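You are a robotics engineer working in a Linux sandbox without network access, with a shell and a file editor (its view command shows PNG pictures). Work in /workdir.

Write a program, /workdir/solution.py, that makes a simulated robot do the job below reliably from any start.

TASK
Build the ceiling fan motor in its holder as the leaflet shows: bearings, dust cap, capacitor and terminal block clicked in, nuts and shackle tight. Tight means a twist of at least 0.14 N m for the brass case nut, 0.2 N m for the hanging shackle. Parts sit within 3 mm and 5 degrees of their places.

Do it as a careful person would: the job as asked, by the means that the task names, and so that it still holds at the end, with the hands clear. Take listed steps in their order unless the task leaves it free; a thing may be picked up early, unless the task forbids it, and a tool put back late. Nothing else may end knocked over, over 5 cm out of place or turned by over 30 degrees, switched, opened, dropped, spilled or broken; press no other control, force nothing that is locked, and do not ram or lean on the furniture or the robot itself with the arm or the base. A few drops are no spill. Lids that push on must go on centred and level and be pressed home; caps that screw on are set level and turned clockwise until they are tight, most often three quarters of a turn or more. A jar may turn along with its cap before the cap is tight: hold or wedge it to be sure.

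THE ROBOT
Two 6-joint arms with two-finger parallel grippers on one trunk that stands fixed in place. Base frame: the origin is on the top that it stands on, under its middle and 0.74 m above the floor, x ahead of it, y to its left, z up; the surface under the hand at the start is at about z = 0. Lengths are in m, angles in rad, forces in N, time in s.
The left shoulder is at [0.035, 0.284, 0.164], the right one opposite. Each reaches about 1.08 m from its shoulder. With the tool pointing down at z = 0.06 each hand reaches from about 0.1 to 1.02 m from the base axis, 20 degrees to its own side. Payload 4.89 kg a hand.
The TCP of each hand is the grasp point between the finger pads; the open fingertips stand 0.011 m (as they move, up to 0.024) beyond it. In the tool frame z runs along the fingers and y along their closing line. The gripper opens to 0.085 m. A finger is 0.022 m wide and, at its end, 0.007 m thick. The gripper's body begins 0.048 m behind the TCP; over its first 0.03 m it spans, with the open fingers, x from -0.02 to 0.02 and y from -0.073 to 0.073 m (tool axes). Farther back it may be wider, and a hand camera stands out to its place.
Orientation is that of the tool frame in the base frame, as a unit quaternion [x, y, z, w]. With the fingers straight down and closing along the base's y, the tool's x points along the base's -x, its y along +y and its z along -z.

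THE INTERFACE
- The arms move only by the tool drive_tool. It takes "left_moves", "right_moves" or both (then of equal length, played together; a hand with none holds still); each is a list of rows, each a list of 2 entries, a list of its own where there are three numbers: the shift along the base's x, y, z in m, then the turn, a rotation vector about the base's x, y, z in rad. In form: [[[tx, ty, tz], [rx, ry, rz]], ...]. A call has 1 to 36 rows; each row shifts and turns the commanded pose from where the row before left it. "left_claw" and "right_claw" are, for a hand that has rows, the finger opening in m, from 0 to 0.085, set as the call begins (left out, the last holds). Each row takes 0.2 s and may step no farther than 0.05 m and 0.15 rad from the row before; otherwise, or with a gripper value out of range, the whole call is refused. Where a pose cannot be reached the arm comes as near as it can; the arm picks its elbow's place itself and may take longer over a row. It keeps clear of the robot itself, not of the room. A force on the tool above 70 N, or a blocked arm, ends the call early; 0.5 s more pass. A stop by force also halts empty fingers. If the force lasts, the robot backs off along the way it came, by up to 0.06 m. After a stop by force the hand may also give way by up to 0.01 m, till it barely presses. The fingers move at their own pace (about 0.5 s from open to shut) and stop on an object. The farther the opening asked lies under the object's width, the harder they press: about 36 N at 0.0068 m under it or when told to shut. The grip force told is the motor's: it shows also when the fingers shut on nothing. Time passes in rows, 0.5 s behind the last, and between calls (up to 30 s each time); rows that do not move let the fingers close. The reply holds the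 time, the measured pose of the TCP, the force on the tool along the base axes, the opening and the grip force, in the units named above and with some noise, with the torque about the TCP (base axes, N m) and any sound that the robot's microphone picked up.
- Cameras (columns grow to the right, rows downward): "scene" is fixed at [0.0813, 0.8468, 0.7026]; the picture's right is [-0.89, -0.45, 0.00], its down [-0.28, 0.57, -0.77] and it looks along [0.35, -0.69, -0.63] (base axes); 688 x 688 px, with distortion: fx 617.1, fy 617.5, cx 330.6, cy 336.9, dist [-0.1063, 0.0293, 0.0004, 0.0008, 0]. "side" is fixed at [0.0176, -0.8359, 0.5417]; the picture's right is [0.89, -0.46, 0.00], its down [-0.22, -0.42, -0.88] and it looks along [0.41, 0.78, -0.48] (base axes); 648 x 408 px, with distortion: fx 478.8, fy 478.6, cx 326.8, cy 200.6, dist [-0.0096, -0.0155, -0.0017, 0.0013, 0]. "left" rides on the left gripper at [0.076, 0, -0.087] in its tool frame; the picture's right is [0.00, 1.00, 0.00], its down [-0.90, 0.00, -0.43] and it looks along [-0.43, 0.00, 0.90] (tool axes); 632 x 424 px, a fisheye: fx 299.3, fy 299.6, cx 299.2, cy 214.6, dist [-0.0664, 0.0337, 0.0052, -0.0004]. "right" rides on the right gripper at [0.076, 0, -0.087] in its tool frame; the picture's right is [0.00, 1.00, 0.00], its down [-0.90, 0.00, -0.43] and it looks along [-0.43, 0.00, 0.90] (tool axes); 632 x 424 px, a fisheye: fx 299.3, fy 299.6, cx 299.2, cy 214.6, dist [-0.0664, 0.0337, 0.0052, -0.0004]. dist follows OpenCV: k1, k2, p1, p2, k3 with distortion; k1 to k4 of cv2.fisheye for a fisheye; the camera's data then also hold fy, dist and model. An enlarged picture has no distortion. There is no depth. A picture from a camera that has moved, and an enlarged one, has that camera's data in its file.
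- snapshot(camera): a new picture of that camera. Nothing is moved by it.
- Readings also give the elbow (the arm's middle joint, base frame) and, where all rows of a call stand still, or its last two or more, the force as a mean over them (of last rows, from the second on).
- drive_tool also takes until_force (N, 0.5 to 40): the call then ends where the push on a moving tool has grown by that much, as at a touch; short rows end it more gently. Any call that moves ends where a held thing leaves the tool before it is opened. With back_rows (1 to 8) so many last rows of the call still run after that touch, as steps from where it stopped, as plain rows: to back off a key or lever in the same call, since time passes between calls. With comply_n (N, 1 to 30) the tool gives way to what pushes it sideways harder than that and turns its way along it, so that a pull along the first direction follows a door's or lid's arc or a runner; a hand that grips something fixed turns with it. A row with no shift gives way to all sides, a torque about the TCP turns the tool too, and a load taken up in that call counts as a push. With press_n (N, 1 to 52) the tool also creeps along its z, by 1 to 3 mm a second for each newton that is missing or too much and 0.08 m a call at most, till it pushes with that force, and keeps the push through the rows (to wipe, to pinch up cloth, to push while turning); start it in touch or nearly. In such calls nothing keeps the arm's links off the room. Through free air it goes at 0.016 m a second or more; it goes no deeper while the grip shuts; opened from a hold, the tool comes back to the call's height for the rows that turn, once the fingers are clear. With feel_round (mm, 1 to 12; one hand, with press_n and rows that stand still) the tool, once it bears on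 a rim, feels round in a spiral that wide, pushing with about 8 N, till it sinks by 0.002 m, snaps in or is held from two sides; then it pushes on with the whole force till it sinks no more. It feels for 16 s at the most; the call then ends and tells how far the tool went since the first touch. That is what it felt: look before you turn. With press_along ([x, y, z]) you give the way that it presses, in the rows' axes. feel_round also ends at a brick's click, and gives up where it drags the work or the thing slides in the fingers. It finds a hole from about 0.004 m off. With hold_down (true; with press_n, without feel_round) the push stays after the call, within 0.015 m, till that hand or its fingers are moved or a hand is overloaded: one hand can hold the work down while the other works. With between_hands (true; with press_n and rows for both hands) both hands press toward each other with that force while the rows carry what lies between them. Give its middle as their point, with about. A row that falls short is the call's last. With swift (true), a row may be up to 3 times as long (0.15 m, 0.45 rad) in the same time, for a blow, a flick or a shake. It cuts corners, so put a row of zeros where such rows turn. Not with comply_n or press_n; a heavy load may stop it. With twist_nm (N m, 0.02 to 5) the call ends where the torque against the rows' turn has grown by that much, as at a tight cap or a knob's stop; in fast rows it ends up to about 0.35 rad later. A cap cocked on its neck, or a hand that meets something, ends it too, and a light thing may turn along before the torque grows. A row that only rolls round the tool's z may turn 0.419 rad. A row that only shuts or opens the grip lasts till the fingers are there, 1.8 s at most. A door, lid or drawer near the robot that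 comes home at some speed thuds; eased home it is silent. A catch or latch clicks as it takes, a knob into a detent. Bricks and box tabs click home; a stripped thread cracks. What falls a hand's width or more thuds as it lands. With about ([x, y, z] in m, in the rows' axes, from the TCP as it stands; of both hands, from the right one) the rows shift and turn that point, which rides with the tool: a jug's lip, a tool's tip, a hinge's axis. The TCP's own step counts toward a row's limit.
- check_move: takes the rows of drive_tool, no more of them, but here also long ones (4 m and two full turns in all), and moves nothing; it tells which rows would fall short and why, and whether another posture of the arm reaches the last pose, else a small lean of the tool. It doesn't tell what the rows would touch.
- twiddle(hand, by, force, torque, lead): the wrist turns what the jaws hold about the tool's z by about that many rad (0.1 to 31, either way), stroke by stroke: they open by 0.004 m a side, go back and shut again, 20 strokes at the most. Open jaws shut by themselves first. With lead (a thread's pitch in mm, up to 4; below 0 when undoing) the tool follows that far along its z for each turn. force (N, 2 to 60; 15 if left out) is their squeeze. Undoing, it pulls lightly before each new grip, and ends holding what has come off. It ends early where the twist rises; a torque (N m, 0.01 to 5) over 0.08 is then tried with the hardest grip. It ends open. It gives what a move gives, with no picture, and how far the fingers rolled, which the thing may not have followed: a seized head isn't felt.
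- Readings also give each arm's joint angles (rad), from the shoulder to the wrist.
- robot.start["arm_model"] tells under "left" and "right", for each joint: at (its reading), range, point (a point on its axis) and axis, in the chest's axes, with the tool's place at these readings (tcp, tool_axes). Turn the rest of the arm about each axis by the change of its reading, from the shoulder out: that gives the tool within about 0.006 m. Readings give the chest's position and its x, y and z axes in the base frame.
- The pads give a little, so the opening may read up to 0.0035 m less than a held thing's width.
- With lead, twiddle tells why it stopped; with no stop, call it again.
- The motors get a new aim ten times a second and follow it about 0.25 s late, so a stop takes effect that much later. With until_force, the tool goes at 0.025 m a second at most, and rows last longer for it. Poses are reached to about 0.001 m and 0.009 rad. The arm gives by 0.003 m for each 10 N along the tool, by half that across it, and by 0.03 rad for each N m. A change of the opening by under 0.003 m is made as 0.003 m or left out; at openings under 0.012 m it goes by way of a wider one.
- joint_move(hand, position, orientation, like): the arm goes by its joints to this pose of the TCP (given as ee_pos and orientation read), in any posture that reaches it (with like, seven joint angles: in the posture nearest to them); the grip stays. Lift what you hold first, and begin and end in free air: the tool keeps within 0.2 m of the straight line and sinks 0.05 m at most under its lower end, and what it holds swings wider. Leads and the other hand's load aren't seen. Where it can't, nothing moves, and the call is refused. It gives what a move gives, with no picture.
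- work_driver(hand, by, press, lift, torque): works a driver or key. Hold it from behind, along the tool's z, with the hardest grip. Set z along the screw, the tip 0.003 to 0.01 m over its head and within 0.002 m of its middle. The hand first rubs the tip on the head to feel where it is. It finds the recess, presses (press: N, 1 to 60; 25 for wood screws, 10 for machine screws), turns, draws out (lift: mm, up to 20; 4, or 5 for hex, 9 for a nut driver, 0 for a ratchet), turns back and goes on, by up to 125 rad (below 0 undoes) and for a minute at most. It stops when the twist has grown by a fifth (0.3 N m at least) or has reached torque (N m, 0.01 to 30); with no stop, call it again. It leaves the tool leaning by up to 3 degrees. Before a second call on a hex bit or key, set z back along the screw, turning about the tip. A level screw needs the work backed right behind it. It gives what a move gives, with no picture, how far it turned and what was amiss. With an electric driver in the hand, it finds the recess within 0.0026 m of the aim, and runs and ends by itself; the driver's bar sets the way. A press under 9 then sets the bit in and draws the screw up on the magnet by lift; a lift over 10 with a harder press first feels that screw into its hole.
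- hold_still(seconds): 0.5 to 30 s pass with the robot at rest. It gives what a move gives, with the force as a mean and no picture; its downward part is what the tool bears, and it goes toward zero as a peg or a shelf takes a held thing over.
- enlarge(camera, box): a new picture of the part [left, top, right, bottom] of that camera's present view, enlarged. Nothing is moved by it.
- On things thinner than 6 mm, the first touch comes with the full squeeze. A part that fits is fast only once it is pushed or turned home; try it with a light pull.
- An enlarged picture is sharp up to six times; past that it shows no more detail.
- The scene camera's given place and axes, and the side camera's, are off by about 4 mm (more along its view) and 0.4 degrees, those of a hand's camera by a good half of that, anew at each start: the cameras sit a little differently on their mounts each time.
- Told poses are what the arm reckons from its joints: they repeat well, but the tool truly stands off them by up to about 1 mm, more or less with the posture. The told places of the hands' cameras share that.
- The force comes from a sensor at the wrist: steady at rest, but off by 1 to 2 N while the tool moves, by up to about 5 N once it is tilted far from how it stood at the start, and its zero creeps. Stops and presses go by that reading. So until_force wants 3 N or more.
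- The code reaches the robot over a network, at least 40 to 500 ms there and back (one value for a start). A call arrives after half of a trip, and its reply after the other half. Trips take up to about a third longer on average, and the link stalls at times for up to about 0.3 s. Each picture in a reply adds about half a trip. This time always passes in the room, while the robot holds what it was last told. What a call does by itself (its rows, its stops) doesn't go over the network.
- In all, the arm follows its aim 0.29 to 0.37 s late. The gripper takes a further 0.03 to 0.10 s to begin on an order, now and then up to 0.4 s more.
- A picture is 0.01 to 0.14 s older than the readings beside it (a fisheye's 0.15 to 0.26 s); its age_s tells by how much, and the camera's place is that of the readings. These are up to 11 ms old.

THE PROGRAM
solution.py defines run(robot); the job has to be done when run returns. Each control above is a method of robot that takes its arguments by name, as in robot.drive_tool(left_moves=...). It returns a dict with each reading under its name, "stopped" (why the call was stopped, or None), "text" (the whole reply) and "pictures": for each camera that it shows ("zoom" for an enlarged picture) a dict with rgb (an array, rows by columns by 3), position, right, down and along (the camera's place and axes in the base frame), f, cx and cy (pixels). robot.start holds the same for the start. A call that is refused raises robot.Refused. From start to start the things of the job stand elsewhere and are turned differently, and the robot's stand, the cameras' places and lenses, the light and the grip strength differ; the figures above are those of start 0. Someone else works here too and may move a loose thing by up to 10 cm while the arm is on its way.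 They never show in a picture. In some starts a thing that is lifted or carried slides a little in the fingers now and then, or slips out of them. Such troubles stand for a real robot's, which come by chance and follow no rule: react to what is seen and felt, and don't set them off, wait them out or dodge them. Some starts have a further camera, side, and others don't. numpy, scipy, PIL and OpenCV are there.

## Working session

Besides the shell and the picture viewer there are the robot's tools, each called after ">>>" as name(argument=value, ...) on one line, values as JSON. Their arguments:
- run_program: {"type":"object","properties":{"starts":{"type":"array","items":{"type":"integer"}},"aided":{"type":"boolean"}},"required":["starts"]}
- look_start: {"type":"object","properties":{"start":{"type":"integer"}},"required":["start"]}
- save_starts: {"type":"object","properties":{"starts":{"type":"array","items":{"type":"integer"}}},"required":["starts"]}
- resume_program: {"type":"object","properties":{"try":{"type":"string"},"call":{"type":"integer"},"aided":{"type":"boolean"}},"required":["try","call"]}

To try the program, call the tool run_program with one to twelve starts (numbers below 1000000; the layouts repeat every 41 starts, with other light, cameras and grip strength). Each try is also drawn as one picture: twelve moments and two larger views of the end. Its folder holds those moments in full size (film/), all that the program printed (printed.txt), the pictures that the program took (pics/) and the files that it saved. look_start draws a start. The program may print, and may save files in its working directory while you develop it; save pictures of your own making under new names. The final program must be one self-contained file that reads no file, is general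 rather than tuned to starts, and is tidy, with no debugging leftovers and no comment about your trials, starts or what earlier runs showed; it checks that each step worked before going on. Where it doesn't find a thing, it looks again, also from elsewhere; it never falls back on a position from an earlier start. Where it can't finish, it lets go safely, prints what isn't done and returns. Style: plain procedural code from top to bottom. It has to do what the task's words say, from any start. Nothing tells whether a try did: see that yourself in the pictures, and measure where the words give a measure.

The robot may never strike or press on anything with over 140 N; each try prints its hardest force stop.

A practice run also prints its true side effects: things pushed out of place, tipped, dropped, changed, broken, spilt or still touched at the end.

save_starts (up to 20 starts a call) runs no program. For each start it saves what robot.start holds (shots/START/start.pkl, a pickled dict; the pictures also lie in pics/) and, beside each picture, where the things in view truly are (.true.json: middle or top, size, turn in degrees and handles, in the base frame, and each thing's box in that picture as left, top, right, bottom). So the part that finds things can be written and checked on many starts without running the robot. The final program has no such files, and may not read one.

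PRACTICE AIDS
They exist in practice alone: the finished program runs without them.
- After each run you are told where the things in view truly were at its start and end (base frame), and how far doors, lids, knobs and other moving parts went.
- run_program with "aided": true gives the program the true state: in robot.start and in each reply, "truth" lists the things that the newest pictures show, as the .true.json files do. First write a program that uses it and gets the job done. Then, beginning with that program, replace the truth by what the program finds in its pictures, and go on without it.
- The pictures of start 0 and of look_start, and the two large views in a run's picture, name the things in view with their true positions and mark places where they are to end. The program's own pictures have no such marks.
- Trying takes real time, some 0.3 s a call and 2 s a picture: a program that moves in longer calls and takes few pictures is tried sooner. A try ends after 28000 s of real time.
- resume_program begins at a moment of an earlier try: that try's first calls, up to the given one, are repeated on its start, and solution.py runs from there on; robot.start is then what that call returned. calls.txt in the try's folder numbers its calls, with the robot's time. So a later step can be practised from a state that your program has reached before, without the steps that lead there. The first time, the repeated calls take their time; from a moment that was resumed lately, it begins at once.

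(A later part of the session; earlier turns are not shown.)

```bash
cd /workdir && wc -l src/*.py && cat dev/sum.sh dev/lg.sh
```

```text
   190 src/10_arm.py
   157 src/20_shapes.py
   227 src/30_sight.py
   206 src/35_find.py
   343 src/40_move.py
   320 src/50_look.py
   203 src/60_grip.py
   137 src/70_handle.py
   415 src/80_fit.py
   203 src/90_job.py
  2401 total
#!/bin/bash
for d in $(ls -d /workdir/runs/$1_start* | sort -V); do echo "== $(basename $d) $(grep checkpoint $d/log.txt | tail -1 | sed 's/== checkpoint//') $(grep -h 'unfitted\|survey lacks' $d/log.txt | sed 's/.*s\] //' | tr '\n' ' ') pops $(grep -c 'pop' $d/log.txt) thuds $(grep -c thud $d/log.txt)"; grep -h "TROUBLE\|GAVE UP\|BUG\|FATAL" $d/log.txt | sed 's/TROUBLE //; s/the //g; s/ [0-9]*s\]/]/; s/hand stopped on its way: stopped in row [0-9]* ([a-z]* hand)//' | cut -c1-60 | awk '{printf "%s; ", $0}' | cut -c1-700; echo; done
#!/bin/bash
# lg.sh dir from to [width]: log lines between two call numbers
awk -v a=$2 -v b=$3 '{n=substr($1,2)+0} /^\[/ && n>=a && n<=b' /workdir/runs/$1/log.txt | grep -v "checkpoint\|   slid" | sed 's/; the commanded pose is now the measured one//; s/drive_tool //; s/, /,/g' | cut -c1-${4:-190}
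```

```bash
cd /workdir && cat src/40_move.py
```

```text
# ---------------------------------------------------------------- keeping clear of things

NEUTRAL = np.array([0.25, -0.05, 1.62, 1.57, 1.571, 0.25])
PARKS = [np.array([q1, -0.2, 1.7, 1.5, 1.571, 0.]) for q1 in (-0.5, -1.5, 0.)]
TRUNK = np.array([(0, 0, z, 0.052) for z in np.arange(0, 0.2, 0.03)] + [(-0.02, 0, z, 0.04) for z in np.arange(0.2, 0.7, 0.05)])
CORNERS = np.array([(i, j, k) for i in (0, 1) for j in (0, 1) for k in (0, 1)])


def box_corners(boxes):
    return boxes[:, CORNERS, [0, 1, 2]]


def surroundings():
    """Points on the leaflet and over the neighbour's things."""
    slope = [(LEAFLET_FOOT + s * (LEAFLET_TOP[0] - LEAFLET_FOOT), s * LEAFLET_TOP[1]) for s in np.linspace(0, 1, 32)]
    points = [(x, y, z) for x, z in slope for y in np.linspace(-LEAFLET_HALF, LEAFLET_HALF, 44)]
    points += [(x, y, z) for x0, z in slope[::2] for x in np.arange(x0, WALL, 0.02) for y in (-LEAFLET_HALF, LEAFLET_HALF)]
    points += [(x, BENCH_SIDES[1] + y, z) for x in np.arange(-0.12, WALL, 0.015)
               for y, z in ((0.02, 0.015), (0.035, 0.03), (0.055, 0.04), (0.08, 0.05), (0.11, 0.06), (0.15, 0.06))]
    return np.array(points) + W['case']['T'][:3, 3]


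def arm_balls(hand, q):
    T, balls = arm_at(hand, q)
    fist = [(0, 0, -0.13, 0.06), (0.075, 0, -0.1, 0.04), (0, 0.035, -0.06, 0.05), (0, -0.035, -0.06, 0.05), (0, 0, -0.01, 0.06)]
    return np.vstack([balls, np.c_[moved(T, np.array(fist)[:, :3]), np.array(fist)[:, 3]]])


def scene(hand, without=(), park=None):
    """What the hand has to keep clear of, with the other arm where it is or at a parking place."""
    other = OTHER[hand]
    clouds = [cloud_of(thing) for thing in W['things'] if not any(thing is gone for gone in (*without, *W['held'].values()))]
    points = np.vstack(clouds + [W['surroundings']])
    return dict(points=np.ascontiguousarray(points.T, np.float32), tree=cKDTree(points, balanced_tree=False),
                balls=np.vstack([arm_balls(other, joints_of(other) if park is None else PARKS[park]), TRUNK]))


def hand_gap(T, boxes, points, most):
    """The room, up to most, between the hand and the points (3 rows). All but the pads need 2 mm more."""
    back = inverse(T).astype(np.float32)
    local = back[:3, :3] @ points + back[:3, 3:]
    x, y, z = local
    near = (abs(y) < boxes[:, 1, 1].max() + most) & (z < 0.025 + most) & (z > -0.16 - most)
    near &= (abs(x) < 0.021 + most) | ((z < most - 0.079) & (abs(x - 0.0215) < 0.08 + most))
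    gaps = box_gaps(boxes, local[:, near].T).min(1, initial=most + 0.002)
    return min(gaps[:2].min(), gaps[2:].min() - 0.002)


def arm_room(hand, T, boxes, around, q=None):
    """The room that the arm has to spare at this pose against itself, the other arm and the wall; None if it has none."""
    q = joints_for(hand, T) if q is None else q
    if q is None:
        return None
    balls = arm_at(hand, q)[1]
    others = around['balls']
    fist = (box_gaps(boxes, moved(inverse(T), others[:, :3])) - others[:, 3]).min()
    reach = max((balls[:, 0] + balls[:, 3]).max(), moved(T, box_corners(boxes))[..., 0].max())
    room = min(own_gap(T, balls, boxes) - 0.022, min(fist, ball_gap(balls[4:], others)) - 0.025, W['wall'] - reach - 0.01,
               (balls[20:, 2] - balls[20:, 3]).min() - 0.015,
               (around['tree'].query(balls[20:, :3], distance_upper_bound=0.1)[0] - balls[20:, 3]).min() - 0.01)
    return room if room >= 0 else None


def room_at(T, boxes, around, load=None, most=0.025):
    """The room, up to most, between the things and the hand with its load (points in the tool's frame)."""
    heights = moved(T, box_corners(boxes))[..., 2].min(1)
    room = min(hand_gap(T, boxes, around['points'], most), heights[2:].min() + 0.003, heights[:2].min() + 0.01)
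    if load is not None:
        points = moved(T, load)
        room = min(room, around['tree'].query(points, distance_upper_bound=most)[0].min(), points[:, 2].min())
    return room


# ---------------------------------------------------------------- moving

def call(name, **arguments):
    try:
        reply = getattr(W['robot'], name)(**arguments)
    except W['robot'].Refused as refusal:
        raise Trouble(f'{name} was refused: {refusal}')
    if 'left_ee_pos' in reply:
        W['reading'], W['pictured'] = reply, {}
        W['heard'] = W['heard'] or 'snap' in reply['text'] or 'click' in reply['text']
    return reply


def tool(hand):
    """The tool's pose: from its camera's place if a picture has just been taken, which is the steadier, else as read."""
    reading = W['reading']
    read = frame(reading[hand + '_ee_pos'] + np.mean(W['misread'][hand], 0),
                 Rotation.from_quat(reading[hand + '_orientation']).as_matrix())
    return shifted(W['pictured'].get(hand, read), W['offset'][hand])


def joints_of(hand):
    q = np.array(W['reading'][hand + '_joint angles'])
    return np.delete(q, 2)


def opening(hand):
    return W['reading'][hand + '_width']


def grip_force(hand):
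    return W['reading'][hand + '_grasp_force']


def force_on(hand):
    return np.array(W['reading'][hand + '_ft_force'])


def apart(A, B):
    """The distance and the angle between two poses."""
    return norm(B[:3, 3] - A[:3, 3]), norm(rotvec(B[:3, :3] @ A[:3, :3].T))


def straight(A, B, step=0.03):
    turn = rotvec(B[:3, :3] @ A[:3, :3].T)
    count = int(max(norm(B[:3, 3] - A[:3, 3]) / step, norm(turn) / min(0.12, 12 * step))) + 1
    return [shifted(turned(A, s * turn), s * (B[:3, 3] - A[:3, 3])) for s in np.arange(1, count + 1) / count]


def rows_for(poses):
    return [[(B[:3, 3] - A[:3, 3]).tolist(), rotvec(B[:3, :3] @ A[:3, :3].T).tolist()] for A, B in zip(poses, poses[1:])]


def drive(hand, poses, claw=None, wait=0, **options):
    """Drives the tool through the poses and then waits some rows. Tells why it stopped short, if it did."""
    rows = rows_for([W['aim'][hand]] + list(poses)) + [STILL] * wait
    if claw is not None:
        options[hand + '_claw'] = float(np.clip(claw, 0, 0.085))
    for first in range(0, len(rows), 36):
        stopped = call('drive_tool', **{hand + '_moves': rows[first:first + 36]}, **options)['stopped']
        if stopped:
            break
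    if len(poses):
        W['aim'][hand] = poses[-1]
    off, askew = apart(W['aim'][hand], tool(hand))
    if stopped and 'left the tool' in stopped and hand in W['held']:
        W['held'][hand]['slipped'] = True
    if stopped or 'press_n' in options or (off > 0.004 or askew > 0.04):
        W['aim'][hand] = tool(hand)
    return stopped


def glide(hand, T, step=0.02, **options):
    """Drives the tool straight to the pose. Empty fingers that spring back after a press do not stop it."""
    stopped = drive(hand, straight(W['aim'][hand], T, step), **options)
    if stopped and 'left the tool' in stopped and hand not in W['held']:
        stopped = drive(hand, straight(W['aim'][hand], T, step), **options)
    return stopped


def settle(hand, T, step=0.01):
    """Corrects the tool's pose in free air if it is read clearly off."""
    if apart(tool(hand), T)[0] > 0.0008:
        W['aim'][hand] = tool(hand)
        glide(hand, T, step, wait=1)


def by_joints(hand, stops):
    """Poses through the stops with all joints turning evenly; None if out of reach."""
    poses = []
    for A, B in zip(stops, stops[1:]):
        a, b = joints_for(hand, A), joints_for(hand, B)
        if a is None or b is None:
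            return None
        count = int(max(np.abs(b - a).max() / 0.1, *(np.array(apart(A, B)) / (0.03, 0.1)))) + 1
        corners = [A] + [arm_at(hand, a + (b - a) * s)[0] for s in np.arange(1, count) / count] + [B]
        poses += [T for C, D in zip(corners, corners[1:]) for T in straight(C, D, 0.042)]
    return poses


def load_of(hand):
    thing = W['held'].get(hand)
    return thing and moved(thing['grip'], thinned(form_of(thing)['cloud'], 200))


def wander(hand, A, B, free):
    """Poses from A to B, found by growing trees of postures from both ends till they meet; None if they do not."""
    def extend(tree, goal):
        way = tree[np.argmin(norm(np.array([way[-1] for way in tree]) - goal))]
        for q in np.linspace(way[-1], goal, int(np.abs(goal - way[-1]).max() / 0.04) + 2)[1:]:
            if not free(arm_at(hand, q)[0]):
                break
            way = way + [q]
            tree.append(way)
        return way

    ends, random = [joints_for(hand, T) for T in (A, B)], np.random.default_rng(0)
    trees = [[[q]] for q in ends]
    for turn in range(1000):
        near = random.choice([NEUTRAL, trees[turn % 2][random.integers(len(trees[turn % 2]))][-1]])
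        way = extend(trees[turn % 2], near + random.normal(0, random.choice([0.15, 0.5]), 6))
        back = extend(trees[1 - turn % 2], way[-1])
        if np.allclose(way[-1], back[-1]):
            postures = (way + back[-2::-1])[::-1 if turn % 2 else 1]
            return by_joints(hand, [A] + [arm_at(hand, q)[0] for q in postures[1:-1]] + [B])
    return None


def route(hand, A, B, boxes, around, load=None):
    """A clear way from A to B, over the top of things where need be, or None."""
    def clear(poses, least):
        fine = [T for C, D in zip(poses, poses[1:]) for T in straight(C, D, 0.022)]
        return all(arm_room(hand, T, boxes, around) is not None and room_at(T, boxes, around, load) >= least
                   for T in fine[-2::-1])

    def free(T):
        least = min(0.02, *(room + 0.2 * norm((T - end)[:3, 3]) for room, end in zip(ends, (A, B))))
        return T[2, 2] < -0.3 and arm_room(hand, T, boxes, around) is not None and room_at(T, boxes, around, load) >= least

    def raised(T, z):
        return shifted(T, max(0., z - T[2, 3]) * UP)

    if joints_for(hand, A) is None or joints_for(hand, B) is None:
        return None
    ends = [room_at(T, boxes, around, load) - 0.002 for T in (A, B)]
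    roll = joints_of(hand)[5]
    middles = [arm_at(hand, np.r_[q1, NEUTRAL[1:5], turn])[0] for turn in (roll, 0) for q1 in (NEUTRAL[0], -0.3, 0.8)]
    for middle in [None] + middles:
        for height in (0, 0.1, 0.16, 0.22, 0.28, 0.34):
            stops = [raised(A, height)] + [middle] * (middle is not None) + [raised(B, height)]
            across = by_joints(hand, stops)
            if across is None:
                continue
            least = min(0.018, *ends) if apart(A, B)[0] < 0.12 and height == 0 else 0.018
            if clear(stops[:1] + across, least) and clear([A, stops[0]], min(0.01, ends[0])) and clear([B, stops[-1]], min(0.01, ends[1])):
                return straight(A, stops[0]) * int(height > A[2, 3]) + across + straight(stops[-1], B) * int(height > B[2, 3])
    return wander(hand, A, B, free) if arm_room(hand, B, boxes, around) is not None else None


def travel(hand, T, claw=None, wait=1):
    """Takes the hand, with what it holds, through free air to the pose. It narrows its fingers first if there is room."""
    start, around, widths = W['aim'][hand], scene(hand), [opening(hand)] + [claw] * (claw is not None)
    boxes, pause = hand_boxes(max(widths), min(widths)), []
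    if widths[-1] < widths[0] - 0.01 and room_at(start, boxes, around) > 0.004:
        boxes, pause = hand_boxes(claw), [start] * 2
    poses = route(hand, start, T, boxes, around, load_of(hand))
    if poses is None:
        raise Trouble(f'no clear way for the {hand} hand')
    W['parked'][hand] = None
    stopped = drive(hand, pause + poses, claw, wait)
    if stopped or apart(tool(hand), T)[0] > 0.004:
        raise Trouble(f'the {hand} hand stopped on its way: {stopped}')


def first_free(hand, poses):
    """Takes the open hand to the first of the poses that it can get to. Tells whether there was one."""
    boxes, around = hand_boxes(0.085), scene(hand)
    for T in poses:
        if (arm_room(hand, T, boxes, around) or 0) > 0.005 and room_at(T, boxes, around) > 0.02 and route(hand, W['aim'][hand], T, boxes, around):
            travel(hand, T, claw=0.085)
            return True
    return False


def make_way(hand, park):
    """Parks the other arm, so that this one can work."""
    other = OTHER[hand]
    if W['parked'][other] != park:
        if W['parked'][hand] is None and not W['held'].get(hand):
            travel(hand, arm_at(hand, PARKS[0])[0], wait=0)
            W['parked'][hand] = 0
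        travel(other, arm_at(other, PARKS[park])[0], wait=0)
        W['parked'][other] = park


# ---------------------------------------------------------------- the hands' cameras

def camera_frame(picture):
    return frame(picture['position'], Rotation.from_matrix(np.c_[picture['right'], picture['down'], picture['along']]).as_matrix())


def note_camera(hand, picture):
    """Learns from a picture's data where the tool stands, and how far off its readings are."""
    W['pictured'][hand] = camera_frame(picture) @ inverse(frame(CAMERA_AT, CAMERA_AXES))
    W['misread'][hand].append(W['pictured'][hand][:3, 3] - W['reading'][hand + '_ee_pos'])
    aim, T = W['aim'].get(hand, tool(hand)), tool(hand)
    W['aim'][hand] = shifted(turned(aim, 0.4 * rotvec(T[:3, :3] @ aim[:3, :3].T)), 0.4 * (T - aim)[:3, 3])


def place_camera(pic):
    """Sets where the picture was taken from, with the camera's mount as it is known now."""
    T = shifted(pic['told'] @ W['mount'][pic['hand']], W['offset'][pic['hand']])
    pic.update(eye=T[:3, 3], axes=T[:3, :3].T)


def hand_faces(hand):
    boxes = hand_boxes(opening(hand))[:9]
    faces = [brick(*(box.T.ravel() / MM), 'any')[0] for box in boxes]
    quads = [np.stack([g, np.roll(g, -1, 1), np.roll(g, (-1, -1), (0, 1)), np.roll(g, -1, 0)], 2)[:3] for g in faces]
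    return moved(tool(hand), np.reshape(quads, (-1, 4, 3)))


def photo(hand, point, size):
    """An enlarged picture of what lies within size of the point."""
    lens = W['lens'][hand]
    v = moved(inverse(tool(hand) @ frame(CAMERA_AT, CAMERA_AXES) @ W['mount'][hand]), np.asarray(point))
    angle = np.arctan2(norm(v[:2]), v[2])
    uv = unit(v[:2]) * lens['f'] * angle * np.polyval([*lens['dist'][::-1], 1], angle ** 2) + (lens['cx'], lens['cy'])
    half = int(np.clip(lens['f'] * np.arctan2(size, norm(v)), 50, 170))
    u, v = np.clip(uv.round(), half, np.array(lens['rgb'].shape[1::-1]) - half).astype(int).tolist()
    picture = call('enlarge', camera=hand, box=[u - half, v - half, u + half, v + half])['pictures']['zoom']
    note_camera(hand, picture)
    W['taken'] += 1
    pic = dict(rgb=np.ascontiguousarray(picture['rgb']), told=camera_frame(picture), f=float(picture['f']), hand=hand,
               centre=np.array([picture['cx'], picture['cy']], float), screens=[hand_faces(hand)], number=W['taken'])
    place_camera(pic)
    return pic


def view_pose(R, point, distance, slant):
    """The pose with axes R from which the camera sees the point at that angle from the fingers' direction."""
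    return frame(point - R @ (CAMERA_AT + distance * np.array([-np.sin(slant), 0, np.cos(slant)])), R)


def measure_mount(hand, pics):
    """Finds how the camera sits on its mount, from pictures of the case."""
    form, case = W['shapes']['case'], W['case']['T']
    prior = np.diag(np.array([8 * MM, 8 * MM, 0.2 * MM, 0.001, 0.001, 0.02] + [3 * MM] * 3 + [0.006] * 3) ** -2.)
    drift = np.zeros(12)
    for reach in (None, None, 1.5, 1., 0.7, 0.5, 0.35, 0.25, 0.25):
        rows, middle = [], moved(case, form['middle'])
        for pic in pics:
            if reach is None:
                shift = search(form, [case], [pic], 0.015)[0][1][:3, 3] - case[:3, 3]
                way = unit(np.cross(middle - pic['eye'], pic['axes'][:2]))
                points, offset, weight = np.array([middle] * 2), way @ shift, np.full(2, 0.02)
            else:
                points, way, offset, weight = edge_offsets(form, case, pic, reach * MM)
            rows.append(np.c_[way, np.cross(points - middle, way), -way @ pic['axes'].T,
                              -np.cross(points - pic['eye'], way) @ pic['axes'].T, offset, weight])
        rows = np.vstack(rows)
        step = robust_step(rows[:, :12], rows[:, 12], rows[:, 13], (reach or 8) * MM, prior, drift)
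        drift += step
        case = shifted(turned(case, step[3:6], middle), step[:3])
        W['mount'][hand] = W['mount'][hand] @ frame(step[6:9], rot(step[9:]))
        for pic in pics:
            place_camera(pic)
    return case
```

```bash
cd /workdir && cat src/90_job.py
```

```text
# ---------------------------------------------------------------- the job

PARTS = ['red bearing', 'rotor ring', 'stator', 'spacer', 'cover', 'washer', 'washer', 'washer', 'nut', 'nut', 'nut',
         'blue bearing', 'dust cap', 'carrier plate', 'terminal block', 'capacitor', 'sleeve', 'canopy', 'shackle']


def plan_fit(thing, target):
    """A plan to take the part from where it lies straight onto its target; None if there is none."""
    kind = thing['kind']
    goals = [seat(kind, target, FITS[kind][4], yaw) for yaw in yaws_for(kind)]

    def goals_for(hand, grip, around):
        if kind in THREADS:
            return [(3 / (0.1 + sum(window(hand, goal @ grip['G'], grip['width'], around))), goal) for goal in goals[::2]]
        return [(0, goal) for goal in goals]

    return plan_grip(thing, goals_for, True)


def neighbours(thing, gap):
    """The loose parts within this gap of the thing, the nearest first."""
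    tree = cKDTree(cloud_of(thing))
    gaps = [(tree.query(cloud_of(other))[0].min(), other) for other in W['things'] if other.get('loose') and other is not thing]
    return [other for distance, other in sorted(gaps, key=lambda item: item[0]) if distance < gap]


def burdens(thing):
    """The loose parts that lie or lean on the thing."""
    tree, top = cKDTree(cloud_of(thing)[:, :2]), middle_of(thing)[2]
    return [other for other in neighbours(thing, 0.006) if cloud_of(other)[:, 2].min() > top - 0.004
            and tree.query(middle_of(other)[:2])[0] < 0.012
            or 0.2 < abs(other['T'][2, 2]) < 0.98 and cloud_of(other)[:, 2].max() > cloud_of(thing)[:, 2].max()]


def move_away(thing):
    """Sets a part down where it is free. Tells whether there was a way to."""
    plan = plan_move(thing)
    if plan:
        log('move', thing['kind'], [plan[k] for k in ('hand', 'park', 'lean')], round(plan['cost'], 2), mm(plan['goal'][:3, 3]))
        pick_up(thing, plan)
        set_down(plan['hand'], plan['goal'])
    return plan is not None


def bring(kind):
    """Puts the next part of this kind in its place, after clearing it and standing it up if need be. Gives the part."""
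    for _ in range(6):
        thing, target = locate(kind), target_for(kind)
        thing['chosen'] = 2
        log('located', kind, DEV['n'] - 1, round(thing['score'], 2), mm(middle_of(thing)), deg(tilt_of(thing['T'])))
        if any(confirmed(other, other['kind']) and any(other is burden for burden in burdens(thing)) and move_away(other)
               for other in neighbours(thing, 0.006)):
            continue
        plan = plan_fit(thing, target)
        if plan:
            break
        if not move_away(thing) and not any(other['kind'] != 'washer' and confirmed(other, other['kind']) and move_away(other)
                                            for other in neighbours(thing, 0.05)):
            thing['chosen'] = -2
            raise Trouble(f'the fingers have no room at the {kind}')
    else:
        raise Trouble(f'the {kind} cannot be stood up')
    hand, yaw = plan['hand'], heading((inverse(target['T']) @ plan['goal'])[:3, 0])
    log('plan', [plan[k] for k in ('hand', 'park', 'lean')], round(plan['cost'], 2), deg(yaw))
    make_way(hand, plan['park'])
    take_aim(hand, seat(kind, target, FITS[kind][1], yaw) @ plan['G'], target)
    pick_up(thing, plan)
    W['heard'] = False
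    thing.update(home=seat(kind, target, FITS[kind][5], yaw), hold=seat(kind, target, FITS[kind][4], yaw) @ plan['G'],
                 plan=plan, fast=False)
    insert(hand, kind, target, yaw)
    checkpoint(kind.split()[0] + '_in')
    return thing


def come_back(thing):
    """Takes the open hand back to where it let go of the part."""
    hand, T = thing['plan']['hand'], thing['hold']
    make_way(hand, thing['plan']['park'])
    travel(hand, lookouts(hand, T)[1], claw=thing['wide'])
    if thing['kind'] == 'nut' and lower(hand, T, 6) > 0.002:
        raise Trouble('the fingers met something at the nut')


def fit_part(kind):
    """Fits the next part of this kind. If one is in its place already from an attempt before, goes on with that."""
    thing = next((thing for thing in known(kind) if thing.get('loose') and 'home' in thing), None)
    state = 'gone'
    if thing:
        thing['T'] = thing['home']
        state = verdict(thing, close_ups(thing, form_of(thing)['size'] + 0.012))
        log('second look', state)
    if state != 'home' or not thing['fast']:
        if state != 'gone' and kind in (*THREADS, *CLICKS):
            come_back(thing)
        else:
            if thing:
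                del thing['home']
            thing = bring(kind)
        make_fast(thing['plan']['hand'], thing)
        if step_back(thing['plan']['hand'], thing) != 'home':
            raise Trouble(f'the {kind} does not sit in its place')
    thing['loose'] = False


def back_off(hand):
    """Lifts the hand, with what it holds, straight up till it is clear of things."""
    boxes, around = hand_boxes(opening(hand)), scene(hand)
    W['aim'][hand], load = tool(hand), load_of(hand)
    for height in np.arange(0, 0.2, 0.01):
        T = shifted(W['aim'][hand], height * UP)
        if room_at(T, boxes, around, load) > 0.015 or arm_room(hand, T, boxes, around) is None:
            break
    if height:
        glide(hand, T, 0.004, until_force=25)


def put_back(hand):
    """Sets what the hand holds down where it came from, or else lets it go on whatever is below."""
    thing = W['held'][hand]
    try:
        set_down(hand, thing['T'])
    except Missing:
        raise
    except Trouble:
        lower(hand, shifted(tool(hand), -0.25 * UP), 5, 0.004)
        let_go(hand)
        back_off(hand)


def recover():
    """After a step that went wrong: frees the hands, puts back what they still hold and looks for what they dropped."""
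    for hand in HANDS:
        thing = W['held'].get(hand)
        try:
            if thing:
                holding(hand)
                thing.pop('home', None)
            back_off(hand)
            if thing:
                put_back(hand)
        except Missing:
            spot = (tool(hand) @ W['held'].pop(hand)['grip'])[:3, 3]
            set_fingers(hand, thing['wide'])
            back_off(hand)
            if 'home' not in thing or norm((spot - thing['home'][:3, 3])[:2]) > 0.02:
                look_near(thing, spot)


def persist(tries, step, *arguments):
    """Does a step, and does it anew if it goes wrong."""
    for _ in range(tries):
        try:
            return step(*arguments)
        except Trouble as trouble:
            reason = str(trouble)
            log('TROUBLE', trouble)
            recover()
            checkpoint('recovered')
    raise Lost(reason)


def survey():
    find_holder()
    add_found(PARTS, survey_pictures())


def survey_again():
    """Finds all loose parts anew."""
    pics = survey_pictures()
    W['things'] = [thing for thing in W['things'] if not thing.get('loose') or 'home' in thing]
    add_found([kind for index, kind in enumerate(PARTS) if len(known(kind)) <= PARTS[:index].count(kind)], pics)


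def unfitted():
    return [kind for index, kind in enumerate(PARTS) if len(fitted(kind)) <= PARTS[:index].count(kind)]


def withdraw():
    for hand in HANDS:
        make_way(hand, 0)


def run(robot):
    begin(robot)
    try:
        persist(3, survey)
        for kind in PARTS:
            try:
                persist(4, fit_part, kind)
            except Lost:
                persist(2, survey_again)
                persist(4, fit_part, kind)
    except (Lost, Trouble) as reason:
        print(f"Stopped, because {reason}. Not fitted: {', '.join(unfitted())}.")
    else:
        print('The motor is built.')
    try:
        persist(2, withdraw)
    except (Lost, Trouble) as reason:
        print(f'The hands are not parked, because {reason}.')
```

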